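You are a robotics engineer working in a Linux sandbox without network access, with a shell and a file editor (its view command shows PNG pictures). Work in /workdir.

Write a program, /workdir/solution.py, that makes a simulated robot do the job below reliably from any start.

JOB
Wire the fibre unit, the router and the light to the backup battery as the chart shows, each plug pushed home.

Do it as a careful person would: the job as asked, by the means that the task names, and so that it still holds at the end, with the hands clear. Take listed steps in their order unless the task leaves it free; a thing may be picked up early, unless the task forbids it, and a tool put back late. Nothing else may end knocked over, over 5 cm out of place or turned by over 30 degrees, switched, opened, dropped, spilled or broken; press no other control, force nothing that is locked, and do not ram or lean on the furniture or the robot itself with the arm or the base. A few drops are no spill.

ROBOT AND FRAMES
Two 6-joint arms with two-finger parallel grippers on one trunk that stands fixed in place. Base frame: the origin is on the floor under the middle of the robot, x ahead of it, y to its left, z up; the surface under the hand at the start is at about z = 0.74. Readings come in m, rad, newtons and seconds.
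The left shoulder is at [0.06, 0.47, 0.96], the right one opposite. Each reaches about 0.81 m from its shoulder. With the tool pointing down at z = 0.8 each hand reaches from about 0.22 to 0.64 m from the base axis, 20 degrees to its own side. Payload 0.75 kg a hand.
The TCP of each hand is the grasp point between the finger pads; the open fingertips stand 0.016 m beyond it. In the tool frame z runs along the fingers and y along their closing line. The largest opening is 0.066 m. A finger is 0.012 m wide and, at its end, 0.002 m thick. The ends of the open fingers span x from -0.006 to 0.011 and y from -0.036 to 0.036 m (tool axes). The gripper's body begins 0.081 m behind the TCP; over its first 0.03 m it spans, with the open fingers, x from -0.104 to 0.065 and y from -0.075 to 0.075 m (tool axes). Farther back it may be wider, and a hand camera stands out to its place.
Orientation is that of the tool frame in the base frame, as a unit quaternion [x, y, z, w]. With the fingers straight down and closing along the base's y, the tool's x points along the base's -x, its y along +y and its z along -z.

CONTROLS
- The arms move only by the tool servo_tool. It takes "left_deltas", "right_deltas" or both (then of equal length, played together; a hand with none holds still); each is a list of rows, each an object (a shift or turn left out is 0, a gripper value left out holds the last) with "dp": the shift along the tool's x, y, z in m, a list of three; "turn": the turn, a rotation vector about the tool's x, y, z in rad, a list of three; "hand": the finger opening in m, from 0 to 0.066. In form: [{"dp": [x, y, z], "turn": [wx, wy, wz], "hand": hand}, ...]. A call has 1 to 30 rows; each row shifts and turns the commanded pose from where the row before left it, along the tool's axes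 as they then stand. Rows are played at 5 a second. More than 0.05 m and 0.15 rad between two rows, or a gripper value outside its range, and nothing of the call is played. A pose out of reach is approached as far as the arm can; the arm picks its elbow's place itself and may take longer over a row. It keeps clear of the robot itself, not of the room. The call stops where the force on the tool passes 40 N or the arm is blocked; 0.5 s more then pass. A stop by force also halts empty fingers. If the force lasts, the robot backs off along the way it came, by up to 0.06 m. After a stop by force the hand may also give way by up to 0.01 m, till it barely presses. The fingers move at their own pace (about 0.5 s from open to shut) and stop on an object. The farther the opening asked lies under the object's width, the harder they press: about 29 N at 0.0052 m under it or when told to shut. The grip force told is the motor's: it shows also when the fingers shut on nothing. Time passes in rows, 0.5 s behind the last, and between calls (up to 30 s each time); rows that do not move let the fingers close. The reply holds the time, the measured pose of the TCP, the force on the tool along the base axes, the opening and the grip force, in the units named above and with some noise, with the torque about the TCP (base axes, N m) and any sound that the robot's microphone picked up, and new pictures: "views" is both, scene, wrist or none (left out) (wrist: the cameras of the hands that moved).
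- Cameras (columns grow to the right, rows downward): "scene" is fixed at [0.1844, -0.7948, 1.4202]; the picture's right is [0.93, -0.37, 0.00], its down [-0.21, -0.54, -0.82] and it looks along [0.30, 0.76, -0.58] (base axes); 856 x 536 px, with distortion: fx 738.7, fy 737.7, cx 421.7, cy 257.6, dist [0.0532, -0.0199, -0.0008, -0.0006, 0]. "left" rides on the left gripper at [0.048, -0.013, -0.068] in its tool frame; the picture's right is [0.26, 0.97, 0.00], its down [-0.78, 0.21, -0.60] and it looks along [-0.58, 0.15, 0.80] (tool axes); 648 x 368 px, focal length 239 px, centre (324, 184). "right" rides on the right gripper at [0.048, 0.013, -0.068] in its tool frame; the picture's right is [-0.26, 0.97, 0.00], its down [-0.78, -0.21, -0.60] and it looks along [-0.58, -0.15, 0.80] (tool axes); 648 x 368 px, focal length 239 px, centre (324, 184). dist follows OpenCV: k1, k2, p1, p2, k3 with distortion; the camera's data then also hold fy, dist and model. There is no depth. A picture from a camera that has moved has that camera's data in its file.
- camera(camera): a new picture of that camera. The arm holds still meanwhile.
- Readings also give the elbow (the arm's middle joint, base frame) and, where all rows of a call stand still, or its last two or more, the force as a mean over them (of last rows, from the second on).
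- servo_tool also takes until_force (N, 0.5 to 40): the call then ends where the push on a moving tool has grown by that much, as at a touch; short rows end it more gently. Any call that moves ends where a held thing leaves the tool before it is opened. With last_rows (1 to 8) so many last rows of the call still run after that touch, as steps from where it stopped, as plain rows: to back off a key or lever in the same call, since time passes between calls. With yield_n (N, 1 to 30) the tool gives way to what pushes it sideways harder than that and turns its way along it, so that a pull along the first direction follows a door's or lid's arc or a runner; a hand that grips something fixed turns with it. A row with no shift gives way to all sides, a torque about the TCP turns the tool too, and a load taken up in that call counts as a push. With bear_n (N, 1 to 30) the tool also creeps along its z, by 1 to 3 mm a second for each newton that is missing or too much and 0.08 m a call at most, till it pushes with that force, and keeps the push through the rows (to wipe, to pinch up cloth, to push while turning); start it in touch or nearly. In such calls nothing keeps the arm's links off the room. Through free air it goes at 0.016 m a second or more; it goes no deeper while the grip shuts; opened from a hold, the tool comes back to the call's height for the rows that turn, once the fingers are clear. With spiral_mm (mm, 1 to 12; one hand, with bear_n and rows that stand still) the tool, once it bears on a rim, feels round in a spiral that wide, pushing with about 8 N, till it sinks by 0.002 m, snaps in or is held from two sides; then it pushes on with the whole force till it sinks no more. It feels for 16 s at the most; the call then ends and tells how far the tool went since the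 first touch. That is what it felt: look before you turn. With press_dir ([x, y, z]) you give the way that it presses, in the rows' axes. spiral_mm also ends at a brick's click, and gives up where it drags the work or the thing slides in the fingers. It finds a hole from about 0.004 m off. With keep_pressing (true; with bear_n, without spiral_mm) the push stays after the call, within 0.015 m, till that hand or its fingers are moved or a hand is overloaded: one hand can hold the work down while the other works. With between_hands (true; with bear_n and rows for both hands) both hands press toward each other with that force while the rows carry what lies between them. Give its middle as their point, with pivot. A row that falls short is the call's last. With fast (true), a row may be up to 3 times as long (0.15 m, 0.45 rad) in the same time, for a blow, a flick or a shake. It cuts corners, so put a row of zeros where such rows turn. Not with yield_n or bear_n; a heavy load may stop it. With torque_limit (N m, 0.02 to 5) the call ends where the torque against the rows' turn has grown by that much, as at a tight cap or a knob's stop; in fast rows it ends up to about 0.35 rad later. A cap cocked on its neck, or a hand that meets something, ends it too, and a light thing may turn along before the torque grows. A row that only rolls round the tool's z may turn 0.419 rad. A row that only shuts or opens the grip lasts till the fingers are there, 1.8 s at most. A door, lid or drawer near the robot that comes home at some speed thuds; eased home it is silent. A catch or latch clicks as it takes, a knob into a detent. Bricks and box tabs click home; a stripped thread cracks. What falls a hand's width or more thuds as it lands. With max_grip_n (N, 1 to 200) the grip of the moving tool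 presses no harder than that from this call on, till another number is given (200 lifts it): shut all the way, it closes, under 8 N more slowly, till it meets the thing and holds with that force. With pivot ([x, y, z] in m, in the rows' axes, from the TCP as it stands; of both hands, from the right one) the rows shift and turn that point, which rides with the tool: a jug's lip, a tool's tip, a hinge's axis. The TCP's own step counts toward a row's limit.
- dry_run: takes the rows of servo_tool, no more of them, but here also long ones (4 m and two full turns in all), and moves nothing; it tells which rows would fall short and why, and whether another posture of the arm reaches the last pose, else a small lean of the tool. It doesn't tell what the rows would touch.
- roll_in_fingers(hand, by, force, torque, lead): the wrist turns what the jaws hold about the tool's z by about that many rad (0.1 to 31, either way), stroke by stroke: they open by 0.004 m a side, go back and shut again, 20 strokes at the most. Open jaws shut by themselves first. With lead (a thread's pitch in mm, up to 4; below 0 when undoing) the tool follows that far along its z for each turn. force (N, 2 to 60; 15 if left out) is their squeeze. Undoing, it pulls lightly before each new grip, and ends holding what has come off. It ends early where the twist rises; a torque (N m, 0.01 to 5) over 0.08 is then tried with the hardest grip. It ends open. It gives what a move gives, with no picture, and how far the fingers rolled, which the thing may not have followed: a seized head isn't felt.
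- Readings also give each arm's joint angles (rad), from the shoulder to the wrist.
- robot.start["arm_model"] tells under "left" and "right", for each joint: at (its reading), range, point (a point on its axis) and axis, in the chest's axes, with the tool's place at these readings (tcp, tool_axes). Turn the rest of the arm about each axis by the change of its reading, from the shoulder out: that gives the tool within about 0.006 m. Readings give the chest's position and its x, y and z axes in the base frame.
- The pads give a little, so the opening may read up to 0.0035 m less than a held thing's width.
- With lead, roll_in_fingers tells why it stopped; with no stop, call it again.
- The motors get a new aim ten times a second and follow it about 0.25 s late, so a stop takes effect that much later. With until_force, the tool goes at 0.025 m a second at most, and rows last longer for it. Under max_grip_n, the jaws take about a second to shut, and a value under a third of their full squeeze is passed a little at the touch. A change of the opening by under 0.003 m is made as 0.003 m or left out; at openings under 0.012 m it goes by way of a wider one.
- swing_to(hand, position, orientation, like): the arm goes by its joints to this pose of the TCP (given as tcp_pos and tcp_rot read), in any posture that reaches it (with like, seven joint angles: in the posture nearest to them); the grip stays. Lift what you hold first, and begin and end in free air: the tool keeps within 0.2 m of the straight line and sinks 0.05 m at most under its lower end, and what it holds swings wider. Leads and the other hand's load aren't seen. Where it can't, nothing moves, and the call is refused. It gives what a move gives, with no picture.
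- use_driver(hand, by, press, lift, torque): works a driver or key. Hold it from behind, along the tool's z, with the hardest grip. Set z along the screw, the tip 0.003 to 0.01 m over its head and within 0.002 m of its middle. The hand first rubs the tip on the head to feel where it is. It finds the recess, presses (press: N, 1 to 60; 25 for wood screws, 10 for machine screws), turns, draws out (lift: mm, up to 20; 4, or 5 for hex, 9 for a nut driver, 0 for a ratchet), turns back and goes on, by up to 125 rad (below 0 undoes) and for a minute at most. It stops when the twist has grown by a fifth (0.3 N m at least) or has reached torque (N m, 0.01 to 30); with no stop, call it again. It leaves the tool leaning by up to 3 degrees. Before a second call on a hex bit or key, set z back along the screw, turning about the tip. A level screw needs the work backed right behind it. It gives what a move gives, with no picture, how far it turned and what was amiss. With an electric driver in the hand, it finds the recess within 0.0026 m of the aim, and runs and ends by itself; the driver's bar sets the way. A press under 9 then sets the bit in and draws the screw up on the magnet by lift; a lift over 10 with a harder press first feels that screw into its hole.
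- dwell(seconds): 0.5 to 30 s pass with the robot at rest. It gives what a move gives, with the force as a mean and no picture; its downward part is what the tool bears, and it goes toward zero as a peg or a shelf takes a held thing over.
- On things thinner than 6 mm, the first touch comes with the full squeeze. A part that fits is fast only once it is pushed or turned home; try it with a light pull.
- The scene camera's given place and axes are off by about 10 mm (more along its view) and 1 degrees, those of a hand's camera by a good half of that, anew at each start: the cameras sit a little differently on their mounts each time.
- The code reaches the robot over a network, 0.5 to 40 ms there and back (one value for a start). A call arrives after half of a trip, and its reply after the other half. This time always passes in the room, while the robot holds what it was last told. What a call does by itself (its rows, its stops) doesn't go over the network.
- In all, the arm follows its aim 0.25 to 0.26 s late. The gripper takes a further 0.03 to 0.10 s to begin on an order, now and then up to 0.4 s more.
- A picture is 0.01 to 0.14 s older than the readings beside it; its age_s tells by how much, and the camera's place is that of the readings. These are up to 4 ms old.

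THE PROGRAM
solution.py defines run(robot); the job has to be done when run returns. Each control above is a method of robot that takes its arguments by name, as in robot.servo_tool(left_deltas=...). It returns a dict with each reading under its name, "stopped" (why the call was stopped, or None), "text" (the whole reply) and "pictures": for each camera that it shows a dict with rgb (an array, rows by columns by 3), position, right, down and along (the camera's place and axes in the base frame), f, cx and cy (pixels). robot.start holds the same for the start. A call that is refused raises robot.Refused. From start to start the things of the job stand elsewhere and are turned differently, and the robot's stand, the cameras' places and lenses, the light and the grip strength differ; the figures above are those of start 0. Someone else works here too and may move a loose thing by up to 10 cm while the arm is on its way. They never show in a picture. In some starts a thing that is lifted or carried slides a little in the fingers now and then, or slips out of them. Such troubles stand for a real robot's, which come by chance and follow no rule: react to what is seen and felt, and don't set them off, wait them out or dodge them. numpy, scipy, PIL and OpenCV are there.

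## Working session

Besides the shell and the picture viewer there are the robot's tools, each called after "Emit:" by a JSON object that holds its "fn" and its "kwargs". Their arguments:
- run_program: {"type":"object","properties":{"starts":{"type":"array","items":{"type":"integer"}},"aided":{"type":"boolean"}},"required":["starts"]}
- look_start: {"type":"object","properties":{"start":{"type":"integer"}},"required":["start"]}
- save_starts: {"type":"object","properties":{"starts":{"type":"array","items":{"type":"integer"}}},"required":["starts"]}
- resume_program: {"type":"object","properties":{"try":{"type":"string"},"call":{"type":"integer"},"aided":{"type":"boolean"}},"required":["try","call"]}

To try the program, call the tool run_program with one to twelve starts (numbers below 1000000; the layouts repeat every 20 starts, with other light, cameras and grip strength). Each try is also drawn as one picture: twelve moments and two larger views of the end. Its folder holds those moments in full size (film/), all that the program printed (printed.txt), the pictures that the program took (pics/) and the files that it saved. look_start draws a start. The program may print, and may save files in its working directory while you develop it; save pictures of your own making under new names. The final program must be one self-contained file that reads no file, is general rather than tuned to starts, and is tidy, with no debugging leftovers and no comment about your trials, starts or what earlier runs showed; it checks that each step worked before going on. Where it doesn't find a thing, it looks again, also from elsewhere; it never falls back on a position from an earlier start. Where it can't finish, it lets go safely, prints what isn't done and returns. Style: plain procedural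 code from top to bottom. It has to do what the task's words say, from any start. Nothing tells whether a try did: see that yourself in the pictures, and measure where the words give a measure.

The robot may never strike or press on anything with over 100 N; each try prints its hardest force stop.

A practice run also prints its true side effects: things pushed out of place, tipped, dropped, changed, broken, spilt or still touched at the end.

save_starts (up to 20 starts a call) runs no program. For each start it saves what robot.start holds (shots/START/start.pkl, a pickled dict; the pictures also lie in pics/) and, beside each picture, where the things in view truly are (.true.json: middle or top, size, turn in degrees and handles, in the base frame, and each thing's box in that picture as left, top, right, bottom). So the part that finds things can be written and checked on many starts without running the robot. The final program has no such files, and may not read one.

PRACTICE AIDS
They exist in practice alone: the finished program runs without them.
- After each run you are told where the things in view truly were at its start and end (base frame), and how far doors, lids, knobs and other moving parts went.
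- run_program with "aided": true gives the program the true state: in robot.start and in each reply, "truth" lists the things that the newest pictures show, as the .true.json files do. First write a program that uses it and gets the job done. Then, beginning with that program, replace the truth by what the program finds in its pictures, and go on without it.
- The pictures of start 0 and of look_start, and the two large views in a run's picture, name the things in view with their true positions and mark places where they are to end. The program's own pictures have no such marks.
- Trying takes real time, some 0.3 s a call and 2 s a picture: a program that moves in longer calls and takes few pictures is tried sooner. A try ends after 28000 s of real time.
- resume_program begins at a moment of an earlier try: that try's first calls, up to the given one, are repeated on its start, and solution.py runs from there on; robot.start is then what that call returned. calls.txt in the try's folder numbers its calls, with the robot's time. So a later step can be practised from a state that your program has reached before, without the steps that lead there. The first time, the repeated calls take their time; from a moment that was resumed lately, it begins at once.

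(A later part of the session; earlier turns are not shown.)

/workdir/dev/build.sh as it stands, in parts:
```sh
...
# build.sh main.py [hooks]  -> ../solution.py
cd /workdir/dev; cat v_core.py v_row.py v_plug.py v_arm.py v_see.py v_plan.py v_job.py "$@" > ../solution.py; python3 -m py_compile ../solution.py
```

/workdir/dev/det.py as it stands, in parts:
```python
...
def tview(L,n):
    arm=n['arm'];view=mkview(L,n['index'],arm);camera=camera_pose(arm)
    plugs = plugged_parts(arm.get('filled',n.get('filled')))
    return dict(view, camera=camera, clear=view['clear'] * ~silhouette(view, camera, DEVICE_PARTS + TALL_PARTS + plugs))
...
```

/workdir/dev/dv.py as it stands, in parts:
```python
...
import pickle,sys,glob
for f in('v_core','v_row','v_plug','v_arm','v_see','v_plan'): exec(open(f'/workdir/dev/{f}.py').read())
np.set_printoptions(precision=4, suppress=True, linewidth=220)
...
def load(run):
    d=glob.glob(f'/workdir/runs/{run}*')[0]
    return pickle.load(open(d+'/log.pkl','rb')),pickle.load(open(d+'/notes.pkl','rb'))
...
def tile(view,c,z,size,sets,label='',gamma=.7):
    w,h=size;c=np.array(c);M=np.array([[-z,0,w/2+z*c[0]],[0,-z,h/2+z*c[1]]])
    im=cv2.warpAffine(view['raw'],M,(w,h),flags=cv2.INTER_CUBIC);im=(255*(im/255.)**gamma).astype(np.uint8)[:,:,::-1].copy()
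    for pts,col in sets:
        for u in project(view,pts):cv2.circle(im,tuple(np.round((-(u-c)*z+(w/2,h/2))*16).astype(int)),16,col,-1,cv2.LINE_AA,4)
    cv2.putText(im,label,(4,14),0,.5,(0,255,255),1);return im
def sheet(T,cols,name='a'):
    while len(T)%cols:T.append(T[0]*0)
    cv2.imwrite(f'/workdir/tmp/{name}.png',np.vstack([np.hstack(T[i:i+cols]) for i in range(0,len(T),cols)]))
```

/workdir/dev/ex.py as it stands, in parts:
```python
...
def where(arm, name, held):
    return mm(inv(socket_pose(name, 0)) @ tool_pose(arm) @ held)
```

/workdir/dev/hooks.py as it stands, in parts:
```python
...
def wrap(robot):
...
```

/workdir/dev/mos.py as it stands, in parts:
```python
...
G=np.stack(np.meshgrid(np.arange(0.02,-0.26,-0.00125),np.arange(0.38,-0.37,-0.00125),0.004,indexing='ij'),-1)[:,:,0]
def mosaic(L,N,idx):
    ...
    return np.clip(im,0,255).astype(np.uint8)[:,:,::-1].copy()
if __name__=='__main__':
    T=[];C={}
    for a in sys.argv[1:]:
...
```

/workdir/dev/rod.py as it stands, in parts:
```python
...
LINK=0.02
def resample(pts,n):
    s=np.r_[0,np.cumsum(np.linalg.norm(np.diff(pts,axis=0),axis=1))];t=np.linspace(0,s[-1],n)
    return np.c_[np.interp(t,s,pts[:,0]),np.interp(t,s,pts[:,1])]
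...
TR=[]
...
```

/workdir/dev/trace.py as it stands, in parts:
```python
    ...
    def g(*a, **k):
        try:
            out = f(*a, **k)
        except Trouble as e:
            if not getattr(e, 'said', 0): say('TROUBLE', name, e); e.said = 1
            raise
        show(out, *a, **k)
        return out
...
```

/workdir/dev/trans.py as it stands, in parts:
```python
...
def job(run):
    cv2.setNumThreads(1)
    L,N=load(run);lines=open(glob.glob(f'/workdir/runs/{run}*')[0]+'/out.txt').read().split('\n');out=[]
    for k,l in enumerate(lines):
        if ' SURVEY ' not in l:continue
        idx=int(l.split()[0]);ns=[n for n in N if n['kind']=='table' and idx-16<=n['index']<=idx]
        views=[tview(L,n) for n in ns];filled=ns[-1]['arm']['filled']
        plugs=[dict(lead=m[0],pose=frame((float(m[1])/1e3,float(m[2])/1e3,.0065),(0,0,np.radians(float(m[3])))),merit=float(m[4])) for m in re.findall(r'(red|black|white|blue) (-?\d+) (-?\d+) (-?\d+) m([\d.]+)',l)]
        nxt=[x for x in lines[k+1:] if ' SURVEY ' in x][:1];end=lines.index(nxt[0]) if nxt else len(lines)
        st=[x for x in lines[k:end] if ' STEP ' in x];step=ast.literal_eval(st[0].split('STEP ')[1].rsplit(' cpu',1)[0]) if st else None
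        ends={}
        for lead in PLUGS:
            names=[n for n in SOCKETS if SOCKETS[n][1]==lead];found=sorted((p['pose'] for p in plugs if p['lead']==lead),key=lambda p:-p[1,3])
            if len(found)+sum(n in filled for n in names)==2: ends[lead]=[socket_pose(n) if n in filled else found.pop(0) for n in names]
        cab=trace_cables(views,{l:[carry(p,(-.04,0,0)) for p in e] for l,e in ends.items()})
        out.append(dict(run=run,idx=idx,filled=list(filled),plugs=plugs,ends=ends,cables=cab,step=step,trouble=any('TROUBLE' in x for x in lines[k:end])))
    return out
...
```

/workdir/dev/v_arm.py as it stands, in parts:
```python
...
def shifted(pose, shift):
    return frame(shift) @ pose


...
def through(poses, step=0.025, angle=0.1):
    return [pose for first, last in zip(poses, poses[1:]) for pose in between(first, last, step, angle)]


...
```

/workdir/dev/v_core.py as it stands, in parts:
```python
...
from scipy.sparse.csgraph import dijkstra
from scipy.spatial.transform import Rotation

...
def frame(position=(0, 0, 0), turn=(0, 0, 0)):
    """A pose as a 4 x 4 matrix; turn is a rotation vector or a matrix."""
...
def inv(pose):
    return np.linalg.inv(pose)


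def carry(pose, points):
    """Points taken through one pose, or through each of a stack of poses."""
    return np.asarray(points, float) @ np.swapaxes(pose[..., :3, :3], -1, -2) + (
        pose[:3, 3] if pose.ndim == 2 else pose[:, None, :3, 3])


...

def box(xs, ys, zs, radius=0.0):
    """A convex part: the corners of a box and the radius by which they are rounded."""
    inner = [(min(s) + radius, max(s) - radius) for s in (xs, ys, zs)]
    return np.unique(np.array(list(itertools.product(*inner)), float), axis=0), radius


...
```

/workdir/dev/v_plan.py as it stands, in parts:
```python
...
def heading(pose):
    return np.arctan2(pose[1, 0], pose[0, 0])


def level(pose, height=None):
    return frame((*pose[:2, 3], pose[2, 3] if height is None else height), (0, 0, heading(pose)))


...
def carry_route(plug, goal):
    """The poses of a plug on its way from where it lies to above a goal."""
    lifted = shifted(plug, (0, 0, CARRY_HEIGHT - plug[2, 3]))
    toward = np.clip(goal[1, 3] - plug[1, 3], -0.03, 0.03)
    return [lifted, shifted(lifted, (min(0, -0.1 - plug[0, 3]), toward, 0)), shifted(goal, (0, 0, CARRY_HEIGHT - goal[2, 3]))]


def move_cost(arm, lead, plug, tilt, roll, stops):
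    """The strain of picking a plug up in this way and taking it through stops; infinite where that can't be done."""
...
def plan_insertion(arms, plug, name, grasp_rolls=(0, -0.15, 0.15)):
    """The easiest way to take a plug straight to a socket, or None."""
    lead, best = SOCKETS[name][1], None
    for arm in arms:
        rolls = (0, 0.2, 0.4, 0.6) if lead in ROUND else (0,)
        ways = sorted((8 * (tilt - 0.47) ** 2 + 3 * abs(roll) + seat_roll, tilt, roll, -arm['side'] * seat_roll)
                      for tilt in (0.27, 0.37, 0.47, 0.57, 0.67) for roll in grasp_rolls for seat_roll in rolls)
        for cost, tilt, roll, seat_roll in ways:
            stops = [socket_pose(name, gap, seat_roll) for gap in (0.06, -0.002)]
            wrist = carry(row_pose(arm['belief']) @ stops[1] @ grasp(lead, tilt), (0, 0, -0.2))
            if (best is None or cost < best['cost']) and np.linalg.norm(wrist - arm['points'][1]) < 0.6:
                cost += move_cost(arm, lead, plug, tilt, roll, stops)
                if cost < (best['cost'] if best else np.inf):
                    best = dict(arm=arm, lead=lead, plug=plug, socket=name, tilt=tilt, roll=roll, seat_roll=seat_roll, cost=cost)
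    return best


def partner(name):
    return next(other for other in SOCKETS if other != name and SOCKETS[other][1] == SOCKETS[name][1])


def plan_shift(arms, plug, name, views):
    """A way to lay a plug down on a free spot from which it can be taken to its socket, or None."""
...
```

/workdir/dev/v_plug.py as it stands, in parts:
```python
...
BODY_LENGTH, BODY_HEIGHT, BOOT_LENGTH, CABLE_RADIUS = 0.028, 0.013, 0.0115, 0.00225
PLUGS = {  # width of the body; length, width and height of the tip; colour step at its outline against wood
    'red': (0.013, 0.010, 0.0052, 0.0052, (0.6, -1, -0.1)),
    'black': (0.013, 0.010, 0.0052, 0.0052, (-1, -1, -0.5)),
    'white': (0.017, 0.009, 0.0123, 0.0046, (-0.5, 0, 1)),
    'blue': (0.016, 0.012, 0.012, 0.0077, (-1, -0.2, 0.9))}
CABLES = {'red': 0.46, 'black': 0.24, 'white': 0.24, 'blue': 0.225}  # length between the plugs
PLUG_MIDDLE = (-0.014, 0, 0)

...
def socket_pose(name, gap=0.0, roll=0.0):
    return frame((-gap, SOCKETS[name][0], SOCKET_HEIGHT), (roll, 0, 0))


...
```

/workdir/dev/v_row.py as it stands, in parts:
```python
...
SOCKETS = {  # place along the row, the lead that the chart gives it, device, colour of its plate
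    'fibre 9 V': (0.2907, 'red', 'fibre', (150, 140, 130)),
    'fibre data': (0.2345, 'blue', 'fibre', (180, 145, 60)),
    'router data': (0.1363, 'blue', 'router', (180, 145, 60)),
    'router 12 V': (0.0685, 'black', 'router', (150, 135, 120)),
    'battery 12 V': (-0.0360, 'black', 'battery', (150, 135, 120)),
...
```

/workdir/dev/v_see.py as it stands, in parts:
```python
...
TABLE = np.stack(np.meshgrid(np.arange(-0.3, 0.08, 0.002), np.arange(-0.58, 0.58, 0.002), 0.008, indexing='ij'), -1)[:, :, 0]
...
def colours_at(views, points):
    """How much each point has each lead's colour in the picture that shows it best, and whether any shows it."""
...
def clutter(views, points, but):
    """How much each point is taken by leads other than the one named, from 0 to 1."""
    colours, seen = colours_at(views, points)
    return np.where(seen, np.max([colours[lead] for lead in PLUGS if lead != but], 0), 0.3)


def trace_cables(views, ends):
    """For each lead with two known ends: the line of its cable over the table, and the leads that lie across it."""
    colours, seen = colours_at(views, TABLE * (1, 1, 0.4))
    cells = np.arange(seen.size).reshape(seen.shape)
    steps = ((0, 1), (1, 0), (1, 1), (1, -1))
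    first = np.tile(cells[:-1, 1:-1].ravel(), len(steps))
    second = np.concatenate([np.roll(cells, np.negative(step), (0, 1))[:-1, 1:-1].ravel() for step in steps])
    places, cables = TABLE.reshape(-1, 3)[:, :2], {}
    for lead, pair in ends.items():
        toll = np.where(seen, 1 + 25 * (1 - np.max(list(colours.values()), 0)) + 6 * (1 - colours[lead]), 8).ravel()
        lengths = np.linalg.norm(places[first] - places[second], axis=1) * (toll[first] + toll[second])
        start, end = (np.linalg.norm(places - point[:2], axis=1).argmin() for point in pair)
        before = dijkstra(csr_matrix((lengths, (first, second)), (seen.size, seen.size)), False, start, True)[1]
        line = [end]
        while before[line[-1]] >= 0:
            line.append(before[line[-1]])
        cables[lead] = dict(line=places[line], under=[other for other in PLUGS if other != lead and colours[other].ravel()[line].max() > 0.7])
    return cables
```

View /workdir/tmp/a.png

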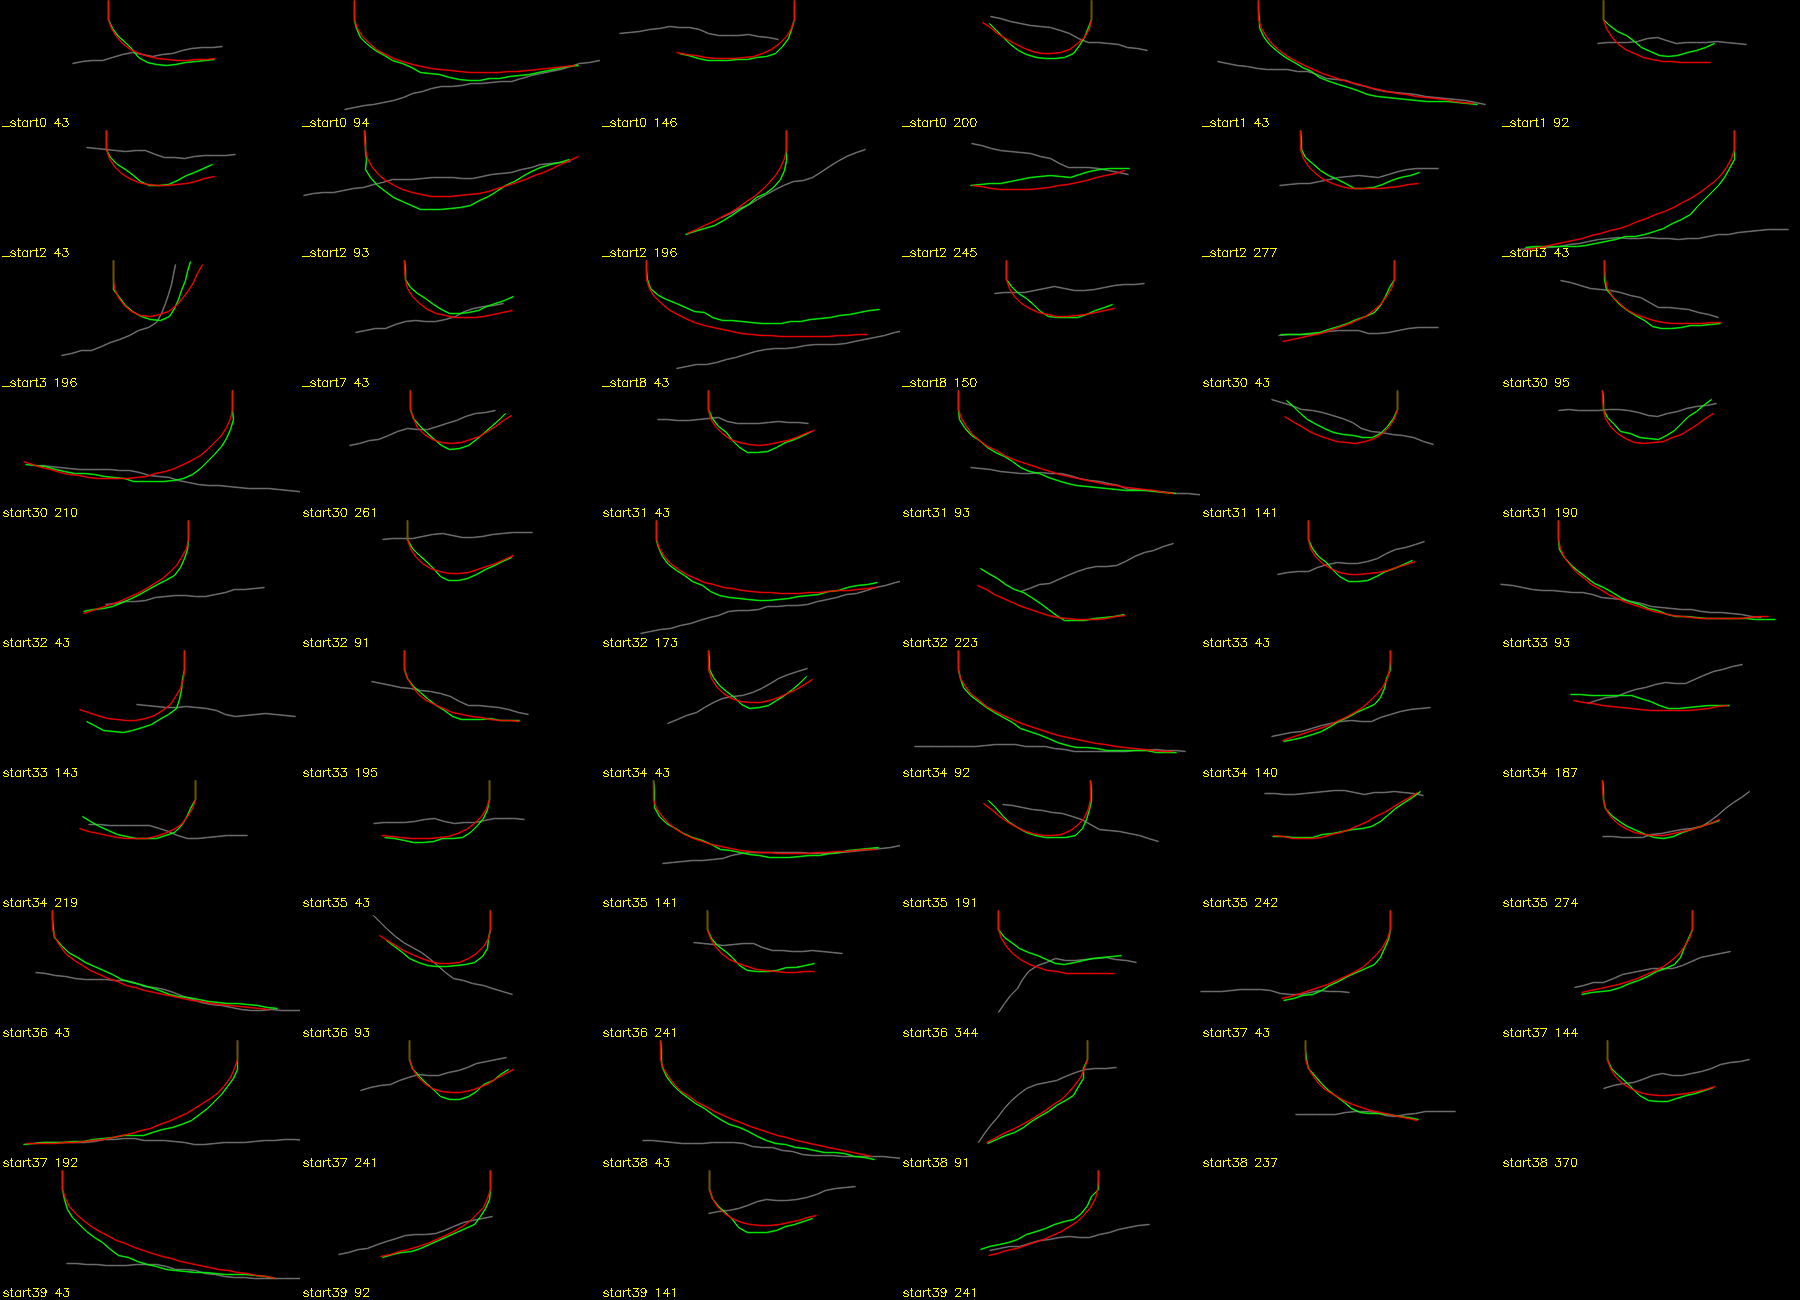

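```bash
cd /workdir/dev
cat > rod2.py <<'EOF'
exec(open("rod.py").read().split("P=dict(fr")[0])
def settle(line,way,P):
    n=len(line)-1;d=np.diff(line,axis=0);th=np.unwrap(np.arctan2(d[:,1],d[:,0]))
    D=np.diff(np.eye(n),axis=0)*np.r_[5,np.ones(n-3),5][:,None]
    K=D.T@D;T=np.tril(np.ones((n,n)))*LINK*P['len']
    w=np.r_[np.full(n-3,P['fr']),[P['plug']]*3]
    for x,y,h in way:
        old=line[1:];th[0]+=(h-th[0])%(2*np.pi)-np.pi
        for it in range(P['it']):
            p=(x,y)+T@np.c_[np.cos(th),np.sin(th)];e=p-old;ww=np.tile(w/(np.linalg.norm(e,axis=1)+P['eps']),2)
            J=np.r_[T*-np.sin(th),T*np.cos(th)]
            H=K+J.T@(ww[:,None]*J)+0.02*np.eye(n);g=K@th+J.T@(ww*e.T.ravel())
            th[1:]-=np.clip(np.linalg.solve(H[1:,1:],g[1:]),-.4,.4)
        line=np.r_[[(x,y)],(x,y)+T@np.c_[np.cos(th),np.sin(th)]]
    return line
def err(P,show=False):
    E=np.array([np.linalg.norm(settle(t['before'],t['way'][::-P['skip']][::-1],P)-t['after'],axis=1)[[-2,-8]] for t in TR if not t['fixed']])*1e3
    if show:print(len(E),np.percentile(E,[50,75,90,100],axis=0).T.round(0).tolist())
    return np.minimum(E,60).mean()
for it,skip in((3,1),(2,1),(3,2),(3,3)):
    P=dict(fr=.02,plug=1.3,it=it,eps=.004,len=.965,skip=skip);keys=['fr','plug','len'];x0=np.log([P[k] for k in keys])
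    r=minimize(lambda x:err(dict(P,**dict(zip(keys,np.exp(x))))),x0,method='Nelder-Mead',options=dict(maxfev=70,initial_simplex=x0+np.r_[[[0]*3],np.diag([1,.5,.02])]))
    P.update(zip(keys,np.exp(r.x).round(3).tolist()));print(P,err(P,1))
for lead in PLUGS:
    U=[t['after'] for t in TR if t['fixed'] and t['lead']==lead];print(lead,[round(u[:,0].min()*1e3) for u in U])
EOF
time OMP_NUM_THREADS=1 python3 rod2.py
```

```text
58 [[9.0, 19.0, 28.0, 55.0], [9.0, 15.0, 18.0, 44.0]]
{'fr': 0.212, 'plug': 1.139, 'it': 3, 'eps': 0.004, 'len': 0.973, 'skip': 1} 11.797388699349627
58 [[10.0, 17.0, 29.0, 55.0], [9.0, 15.0, 17.0, 44.0]]
{'fr': 0.208, 'plug': 1.294, 'it': 2, 'eps': 0.004, 'len': 0.973, 'skip': 1} 11.917458261855726
58 [[9.0, 20.0, 27.0, 54.0], [10.0, 16.0, 18.0, 43.0]]
{'fr': 0.107, 'plug': 0.905, 'it': 3, 'eps': 0.004, 'len': 0.973, 'skip': 2} 12.185097302095544
58 [[10.0, 19.0, 25.0, 54.0], [10.0, 16.0, 20.0, 44.0]]
{'fr': 0.062, 'plug': 0.86, 'it': 3, 'eps': 0.004, 'len': 0.975, 'skip': 3} 12.306551315909523
red [-132, -128, -126, -132, -142, -126, -124, -126, -126, -126, -130]
black [-121, -120, -220, -220, -220, -220, -220, -202, -112, -124, -108, -124, -121, -128]
white [-122, -78, -78, -82, -77, -78, -79, -117, -118, -116, -118, -118, -118, -122, -116, -117, -118, -118]
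blue [-136, -128, -128, -128, -190, -118, -118, -120, -118, -118, -118, -117, -118, -118, -126, -128, -117]
real	0m18.149s
user	0m17.809s
sys	0m0.149s
```

```bash
cd /workdir/dev; mkdir -p old1 && cp v_*.py old1/; python3 - <<'EOF'
def sub(f,a,b):
    s=open(f).read();assert s.count(a)==1,(f,a,s.count(a));open(f,'w').write(s.replace(a,b))
def cut(f,a,b,new):
    s=open(f).read();i=s.index(a);j=s.index(b,i) if b else len(s);open(f,'w').write(s[:i]+new+s[j:])
sub('v_core.py',"from scipy.spatial.transform","from scipy.spatial.distance import cdist\nfrom scipy.spatial.transform")
sub('v_core.py',"def box(xs","""def resample(line, count):
    \"\"\"So many evenly spaced points along a line of points.\"\"\"
    along = np.r_[0, np.cumsum(np.linalg.norm(np.diff(line, axis=0), axis=1))]
    return np.transpose([np.interp(np.linspace(0, along[-1], count), along, values) for values in line.T])


def box(xs""")
sub('v_plug.py',"""CABLES = {'red': 0.46, 'black': 0.24, 'white': 0.24, 'blue': 0.225}  # length between the plugs
""","""LENGTHS = {'red': 0.54, 'black': 0.32, 'white': 0.32, 'blue': 0.3}  # from one body's front to the other's
ENDS = {lead: [name for name in SOCKETS if SOCKETS[name][1] == lead] for lead in PLUGS}  # left socket, right socket
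""")
cut('v_see.py',"def trace_cables",None,'''def cable_paths(colours, seen, lead, start):
    """From one cell of the table to all others along a lead's colour: the toll of the way, and each cell's forerunner."""
    cells = np.arange(seen.size).reshape(seen.shape)
    steps = ((0, 1), (1, 0), (1, 1), (1, -1))
    first = np.tile(cells[:-1, 1:-1].ravel(), len(steps))
    second = np.concatenate([np.roll(cells, np.negative(step), (0, 1))[:-1, 1:-1].ravel() for step in steps])
    toll = np.where(seen, 1 + 25 * (1 - np.max(list(colours.values()), 0)) + 6 * (1 - colours[lead]), 8).ravel() / 2
    tolls = np.linalg.norm(PLACES[first] - PLACES[second], axis=1) * (toll[first] + toll[second])
    return dijkstra(csr_matrix((tolls, (first, second)), (seen.size, seen.size)), False, start, True)


def trace_cable(colours, seen, lead, plugs):
    """A lead's line from its left end to its right, given none, one or both of its plugs."""
    cells = [np.linalg.norm(PLACES - carry(plug, (-0.035, 0, 0))[:2], axis=1).argmin() for plug in plugs]
    start = cells[0] if cells else cv2.blur(colours[lead] * (np.abs(TABLE[..., 0] + 0.13) < 0.11), (3, 15)).argmax()
    while True:
        tolls, before = cable_paths(colours, seen, lead, start)
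        if len(cells) == 2:
            break
        away = np.linalg.norm(PLACES - PLACES[start], axis=1)
        cells.append(np.argmax((away - 0.12 * tolls) * (away < LENGTHS[lead] - 0.035) * (colours[lead].ravel() > 0.5)))
        start = cells[0]
    path = [cells[1]]
    while before[path[-1]] >= 0:
        path.append(before[path[-1]])
    fronts = [plug[None, :2, 3] for plug in plugs] + [np.zeros((0, 2))] * 2
    return np.r_[fronts[0], resample(PLACES[path[::-1]], len(path) // 6 + 2), fronts[1]], path
''')
sub('v_see.py',"PATCH = ","PLACES = TABLE.reshape(-1, 3)[:, :2]\nPATCH = ")
cut('v_plan.py',"def partner(name)",None,'''def plan_shift(arms, lead, plug, spot):
    """The easiest way to lay a plug down on another spot, or None."""
    ways = sorted((abs(tilt - 0.3) + 2 * abs(roll), tilt, roll) for tilt in (0.5, 0.3, 0.1, -0.1) for roll in (0, -0.15, 0.15, -0.3, 0.3, -0.45, 0.45))
    for cost, tilt, roll in ways:
        for arm in sorted(arms, key=lambda arm: -arm['side'] * plug[1, 3]):
            if move_cost(arm, lead, plug, tilt, roll, [spot]) < 0.7:
                return dict(arm=arm, tilt=tilt, roll=roll, cost=cost)
    return None


def plan_pull(arms, lead, hold, spot):
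    """The easiest way to take a cable and drag it to a spot, from either side, or None."""
    for tilt, turn in itertools.product((0.1, 0.3), (0, np.pi)):
        plug, goal = (pose @ frame(turn=(0, 0, turn)) @ inv(frame(PLUG_MIDDLE)) for pose in (hold, spot))
        for arm in sorted(arms, key=lambda arm: -arm['side'] * plug[1, 3]):
            if move_cost(arm, lead, plug, tilt, 0, [goal]) < 0.7:
                return dict(arm=arm, plug=plug, spot=goal, tilt=tilt, roll=0, cost=0)
    return None
''')
sub('v_plan.py',"best = dict(arm=arm, lead=lead, plug=plug, socket=name, tilt=tilt, roll=roll, seat_roll=seat_roll, cost=cost)","best = dict(arm=arm, tilt=tilt, roll=roll, seat_roll=seat_roll, cost=cost)")
EOF
cat > v_lead.py <<'EOF'


# ---------------------------------------------------------------- the order of the work
# A lead that is plugged in hangs over the table before its sockets, and a loose plug beneath it can't be taken.
# So the shape that each lead would take is foreseen, and the order with the least trouble is chosen. Where need be,
# a plug is first shifted to another spot, or pulled out from under another lead by its cable.
LINK = 0.02
ON_TOP = np.array([(x, y, 6.5) for x in range(-32, 0, 2) for y in (-3, 0, 3)]) / 1000
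BESIDE_HOLD = np.array([(x, y, -4) for x in range(-15, 16, 5) for y in range(-18, 19, 3)]) / 1000


def lying(point, yaw):
    return frame((*point, BODY_HEIGHT / 2), (0, 0, yaw))


def pose_on(line, k):
    """The pose of what lies at a point of a line, heading for the line's beginning."""
    return lying(line[k], np.arctan2(*(line[max(k - 1, 0)] - line[k + 1])[::-1]))


def settle(line, way, anchored=False):
    """The line of a springy cable whose beginning is led through poses, with a plug at its end that drags or is fixed."""
    count = len(line) - 1
    angles = np.unwrap(np.arctan2(*np.diff(line, axis=0).T[::-1]))
    bends = np.diff(np.eye(count), axis=0) * np.r_[5, np.ones(count - 3), 5][:, None]
    spring, sums = bends.T @ bends, np.tril(np.ones((count, count))) * 0.973 * LINK
    friction = np.r_[np.full(count - 3, 0.1), np.full(3, 1e3 if anchored else 0.9)]
    for pose in way:
        angles[0] += (heading(pose) - angles[0]) % (2 * np.pi) - np.pi
        for _ in range(3):
            slip = pose[:2, 3] + sums @ np.c_[np.cos(angles), np.sin(angles)] - line[1:]
            drag = np.tile(friction / (np.linalg.norm(slip, axis=1) + 0.004), 2)
            slope = np.r_[sums * -np.sin(angles), sums * np.cos(angles)]
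            firmness = spring + slope.T @ (drag[:, None] * slope) + 0.02 * np.eye(count)
            angles[1:] -= np.clip(np.linalg.solve(firmness[1:, 1:], (spring @ angles + slope.T @ (drag * slip.T.ravel()))[1:]), -0.4, 0.4)
        line = np.r_[[pose[:2, 3]], pose[:2, 3] + sums @ np.c_[np.cos(angles), np.sin(angles)], ] if not anchored else np.r_[
            [pose[:2, 3]], (pose[:2, 3] + sums @ np.c_[np.cos(angles), np.sin(angles)])[:-3], line[-3:]]
    return line


def from_end(line, end):
    return line[::-1] if end else line


def new_shape(lead, line, plugged, under=(), foreseen=True):
    """How a lead lies. plugged tells for each end whether it is in its socket, awkward how hard it is to take."""
    awkward = [np.clip(1.5 + (x + 0.035) / 0.02, 0, 1.5) + 20 * max(0, abs(y) - 0.4) for x, y in line[[0, -1]]]
    return dict(lead=lead, line=line, fine=resample(line, 4 * len(line)), plugged=plugged, under=under, foreseen=foreseen,
                awkward=awkward, risk=100 * max(0, -0.225 - line[:, 0].min()), after={}, hindered={})


def looped(lead):
    """The shape of a lead with both ends plugged in."""
    left, right = (SOCKETS[name][0] for name in ENDS[lead])
    loop = np.array([(0, left), (-0.07, left), (-0.115, (left + right) / 2), (-0.07, right), (0, right)])
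    return new_shape(lead, settle(resample(loop, round(LENGTHS[lead] / LINK) + 1), [socket_pose(ENDS[lead][0])] * 3, True), (True, True))


LOOPS = {lead: looped(lead) for lead in PLUGS}


def led_to(shape, end, stops):
    """The line of a lead whose plug at one end is carried through stops."""
    line = from_end(shape['line'], end)
    way = [pose_on(line, 0), *carry_route(pose_on(line, 0), stops[0])[1:], stops[-1]]
    return from_end(settle(line, through(way, 0.06, 0.8), shape['plugged'][1 - end]), end)


def plugged_in(shape, end):
    if shape['plugged'][1 - end]:
        return LOOPS[shape['lead']]
    if end not in shape['after']:
        line = led_to(shape, end, [socket_pose(ENDS[shape['lead']][end], gap) for gap in (0.06, 0)])
        shape['after'][end] = new_shape(shape['lead'], line, (end == 0, end == 1), shape['under'])
    return shape['after'][end]


def hindrance(shape, end, other, goal):
    """The trouble that another lead gives when a plug is taken to a goal: it crowds the fingers, or the cables wrap."""
    line = from_end(shape['fine'], end)
    gaps = cdist(line[:len(line) - 20 * shape['plugged'][1 - end]], other['fine']).min(1)
    above, fixed = other['foreseen'] or other['lead'] in shape['under'], any(other['plugged'])
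    blur = 0.008 if shape['foreseen'] or other['foreseen'] else 0.003
    cost = (0.8 + 1.1 * above + 1.1 * fixed) / (1 + np.exp(min((gaps[1:7].min() - 0.019) / blur, 30)))
    if above and gaps.min() < 0.005:
        wraps = cdist(np.linspace(line[3], goal, 80), other['fine']).min() < 0.005
        cost += 0.4 + wraps * (0.6 + 2 * fixed)
    return cost


def trouble_with(shape, end, shapes):
    """The trouble of taking one plug of a lead to its socket."""
    cost = shape['awkward'][end] + plugged_in(shape, end)['risk']
    for other in shapes:
        if other['lead'] != shape['lead']:
            if (end, id(other)) not in shape['hindered']:
                goal = socket_pose(ENDS[shape['lead']][end], 0.06)[:2, 3]
                shape['hindered'][end, id(other)] = hindrance(shape, end, other, goal)
            cost += shape['hindered'][end, id(other)]
    return cost


def outlook(shapes, changed, known):
    """The least trouble with which all loose plugs can be put in after one lead has changed its shape."""
    shapes = [changed if shape['lead'] == changed['lead'] else shape for shape in shapes]
    key = tuple(map(id, shapes))
    if key not in known:
        known[key] = min((trouble_with(shape, end, shapes) + outlook(shapes, plugged_in(shape, end), known)
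                          for shape in shapes for end in (0, 1) if not shape['plugged'][end]), default=0)
    return known[key]


def seen_shape(arms, lead, plugs, views):
    """How a lead lies by the pictures, with its plugs (None where not seen) and the ways to take them to their sockets."""
    plugged = tuple(name in arms[0]['filled'] for name in ENDS[lead])
    poses = [socket_pose(name) for name in ENDS[lead] if name in arms[0]['filled']] + [plug['pose'] for plug in plugs if plug['lead'] == lead]
    colours, seen = colours_at(views, TABLE * (1, 1, 0.4))
    line, path = trace_cable(colours, seen, lead, poses)
    flip = plugged[1] if any(plugged) else line[0, 1] < line[-1, 1]
    under = [other for other in PLUGS if other != lead and colours[other].ravel()[path].max() > 0.7]
    shape = new_shape(lead, from_end(resample(line, round(LENGTHS[lead] / LINK) + 1), flip), plugged, under, False)
    shape.update(plugs=from_end((poses + [None, None])[:2], flip), ways=[None, None], covered=[False, False])
    for end, plug in enumerate(shape['plugs']):
        if plug is not None and not plugged[end]:
            shape['ways'][end] = plan_insertion(arms, level(plug), ENDS[lead][end])
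            shape['covered'][end] = clutter(views, carry(plug, ON_TOP), lead).round().mean() > 0.06
        cost = 0.4 * shape['ways'][end]['cost'] if shape['ways'][end] else 1.5
        shape['awkward'][end] = cost + 3 * (plug is None or shape['covered'][end])
    return shape


def insertions(shape, end, shapes, views):
    if shape['ways'][end]:
        yield dict(action='insert', plug=level(shape['plugs'][end]), trouble=trouble_with(shape, end, shapes), shape=plugged_in(shape, end))


def within_reach(shape, end, point, length):
    """Whether the cable allows a point of it, so far from one end, to go to a place."""
    socket = socket_pose(ENDS[shape['lead']][1 - end], 0.05)[:2, 3]
    return not shape['plugged'][1 - end] or np.linalg.norm(point - socket) < LENGTHS[shape['lead']] - length - 0.075


def shifts(shape, end, shapes, views):
    lead, plug, outward = shape['lead'], shape['plugs'][end], 1 - 2 * end
    for x, y, yaw in itertools.product((-0.09, -0.13, -0.17, -0.21), (-0.06, 0, 0.06, 0.12, 0.18), (0.7, 1.4)) if plug is not None else ():
        spot = lying((x, SOCKETS[ENDS[lead][end]][0] + outward * y), outward * yaw)
        away = np.linalg.norm(spot[:2, 3] - plug[:2, 3])
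        if away > 0.02 and within_reach(shape, end, carry(spot, (-0.04, 0, 0))[:2], 0.04):
            changed = new_shape(lead, led_to(shape, end, [spot]), shape['plugged'], shape['under'])
            cost = sum(hindrance(shape, end, other, spot[:2, 3]) for other in shapes if other is not shape)
            yield dict(action='shift', plug=level(plug), spot=spot, shape=changed,
                       trouble=0.7 + 2 * away + cost + 3 * shape['covered'][end] + changed['risk'])


def pulls(shape, end, shapes, views):
    lead, line = shape['lead'], from_end(shape['line'], 1 - end)
    for k in range(6, len(line) - 4, 2):
        hold = pose_on(line, k)
        crowded = clutter(views, carry(hold, BESIDE_HOLD), lead).round().mean()
        for turn, distance in itertools.product((-0.7, 0, 0.7), (0.07, 0.12)) if crowded < 0.02 and k > len(line) - 12 else ():
            spot = shifted(hold, hold[:3, :3] @ (distance * np.cos(turn), distance * np.sin(turn), 0))
            if spot[0, 3] < -0.08 and within_reach(shape, end, spot[:2, 3], (len(line) - 1 - k) * LINK):
                dragged = np.r_[line[:k], settle(line[k:], through([hold, spot], 0.06))]
                changed = new_shape(lead, from_end(settle(dragged, [pose_on(line, 0)] * 3, True), 1 - end), shape['plugged'], shape['under'])
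                yield dict(action='pull', plug=hold, spot=spot, shape=changed, trouble=1.5 + changed['risk'])


def next_step(arms, plugs, views, setbacks):
    """Choose what to do next and the way to do it, or None."""
    complete = [lead for lead in PLUGS if all(name in arms[0]['filled'] for name in ENDS[lead])]
    shapes = [LOOPS[lead] if lead in complete else seen_shape(arms, lead, plugs, views) for lead in PLUGS]
    steps, known = [], {}
    for choices, least in ((insertions, 0), (shifts, 0.8), (pulls, 1.5)):
        for shape, end in itertools.product(shapes, (0, 1)):
            if not shape['plugged'][end] and all(step['total'] > least for step in steps if step['action'] == 'insert' and least):
                for step in choices(shape, end, shapes, views):
                    step.update(lead=shape['lead'], socket=ENDS[shape['lead']][end], way=shape['ways'][end])
                    step['total'] = step['trouble'] + outlook(shapes, step['shape'], known) + setbacks[step['socket'], step['action']]
                    steps.append(step)
    for step in sorted(steps, key=lambda step: step['total']):
        if step['action'] != 'insert':
            step['way'] = (plan_shift if step['action'] == 'shift' else plan_pull)(arms, step['lead'], step['plug'], step['spot'])
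        if step['way']:
            return dict(step, **step['way'])
    return None
EOF
sed -i "s/'v_plan')/'v_plan','v_lead')/" dv.py; sed -i 's/v_plan.py v_job.py/v_plan.py v_lead.py v_job.py/' build.sh
cat > tlead.py <<'EOF'
# python3 tlead.py RUN:idx,.. -> planner's choice at recorded surveys, drawn on the mosaic
exec(open("mos.py").read().split("if __name__=='__main__':\n    T=[];C")[0])
import re,time,collections
COL=dict(red=(0,0,255),black=(0,200,0),white=(255,255,255),blue=(255,100,0))
def px(line):return np.c_[(G[0,0,1]-line[:,1])/.00125,(G[0,0,0]-line[:,0])/.00125].astype(np.int32)
def state(run,idx,C={}):
    if run not in C:C.clear();C[run]=load(run)
    L,N=C[run];ns=[n for n in N if n['kind']=='table' and idx-16<=n['index']<=idx]
    l=[l for l in open(glob.glob(f'/workdir/runs/{run}*')[0]+'/out.txt') if l.startswith(f'{idx} SURVEY')][0]
    plugs=[dict(lead=m[0],pose=frame((float(m[1])/1e3,float(m[2])/1e3,.0065),(0,0,np.radians(float(m[3])))),merit=float(m[4])) for m in re.findall(r'(red|black|white|blue) (-?\d+) (-?\d+) (-?\d+) m([\d.]+)',l)]
    arms=[[n['arm'] for n in ns if n['arm']['hand']==h][-1] for h in('left','right')]
    return L,N,arms,plugs,[tview(L,n) for n in ns]
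SH=[];_s=seen_shape
def seen_shape(*a):SH.append(_s(*a));return SH[-1]
if __name__=='__main__':
  T=[]
  for a in sys.argv[1:]:
    run,ids=a.split(':')
    for idx in map(int,ids.split(',')):
        L,N,arms,plugs,views=state(run,idx);SH.clear();t=time.time()
        st=next_step(arms,plugs,views,collections.defaultdict(float));im=mosaic(L,N,idx)
        for s in SH:cv2.polylines(im,[px(s['line'])],False,(0,255,255),1)
        if st:
            cv2.polylines(im,[px(st['shape']['line'])],False,COL[st['lead']],2);cv2.circle(im,tuple(px(st['plug'][None,:2,3])[0].tolist()),9,(255,0,255),2)
        txt=f"{run[-2:]} {idx} "+(f"{st['action']} {st['socket']} {st['arm']['hand'][0]} {st['trouble']:.1f}/{st['total']:.1f}" if st else 'none')
        cv2.putText(im,txt,(4,218),0,.55,(0,0,0),2);T.append(im)
        print(txt,f'{time.time()-t:.0f}s',' '.join(f"{s['lead']}<{','.join(s['under'])}" for s in SH if s['under']),[ENDS[s['lead']][e] for s in SH for e in(0,1) if s['covered'][e]])
  sheet(T,3)
EOF
OMP_NUM_THREADS=1 python3 tlead.py 011_start0:43,282,333 012_start31:43,293,398 012_start32:43,353,454 012_start33:43,357,406 012_start38:43,339,421 012_start39:43,190,391
```

```text
t0 43 shift router 12 V l 1.4/3.5 5s black<white ['router data']
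t0 282 pull router data l 1.5/3.1 1s blue<black []
t0 333 pull router data l 1.5/4.8 1s  []
31 43 shift router 12 V l 1.4/2.7 5s black<white ['router data']
31 293 pull battery 12 V r 1.5/1.6 2s black<white []
31 398 pull battery 5 V r 1.5/1.5 0s white<red []
32 43 shift router 12 V l 1.0/1.7 6s  []
32 353 insert router data l 0.8/3.9 1s  []
32 454 insert router 12 V l 11.0/11.0 0s black<blue ['router 12 V']
33 43 shift router 12 V l 0.8/1.1 7s  ['router data']
33 357 insert router data l 1.1/6.0 1s  []
33 406 insert router 12 V l 11.6/11.6 1s black<red ['router 12 V']
38 43 insert light 5 V r 0.2/1.3 5s black<white []
38 339 pull router data l 1.5/8.0 1s blue<black ['fibre data']
38 421 insert router data l 10.5/10.5 0s  ['router data']
39 43 insert fibre data l 0.1/1.4 5s  []
39 190 shift battery 12 V r 0.9/1.5 3s  []
39 391 insert router 12 V l 11.8/11.8 1s black<red,blue ['router 12 V']<string>:251: RuntimeWarning: invalid value encountered in multiply
```

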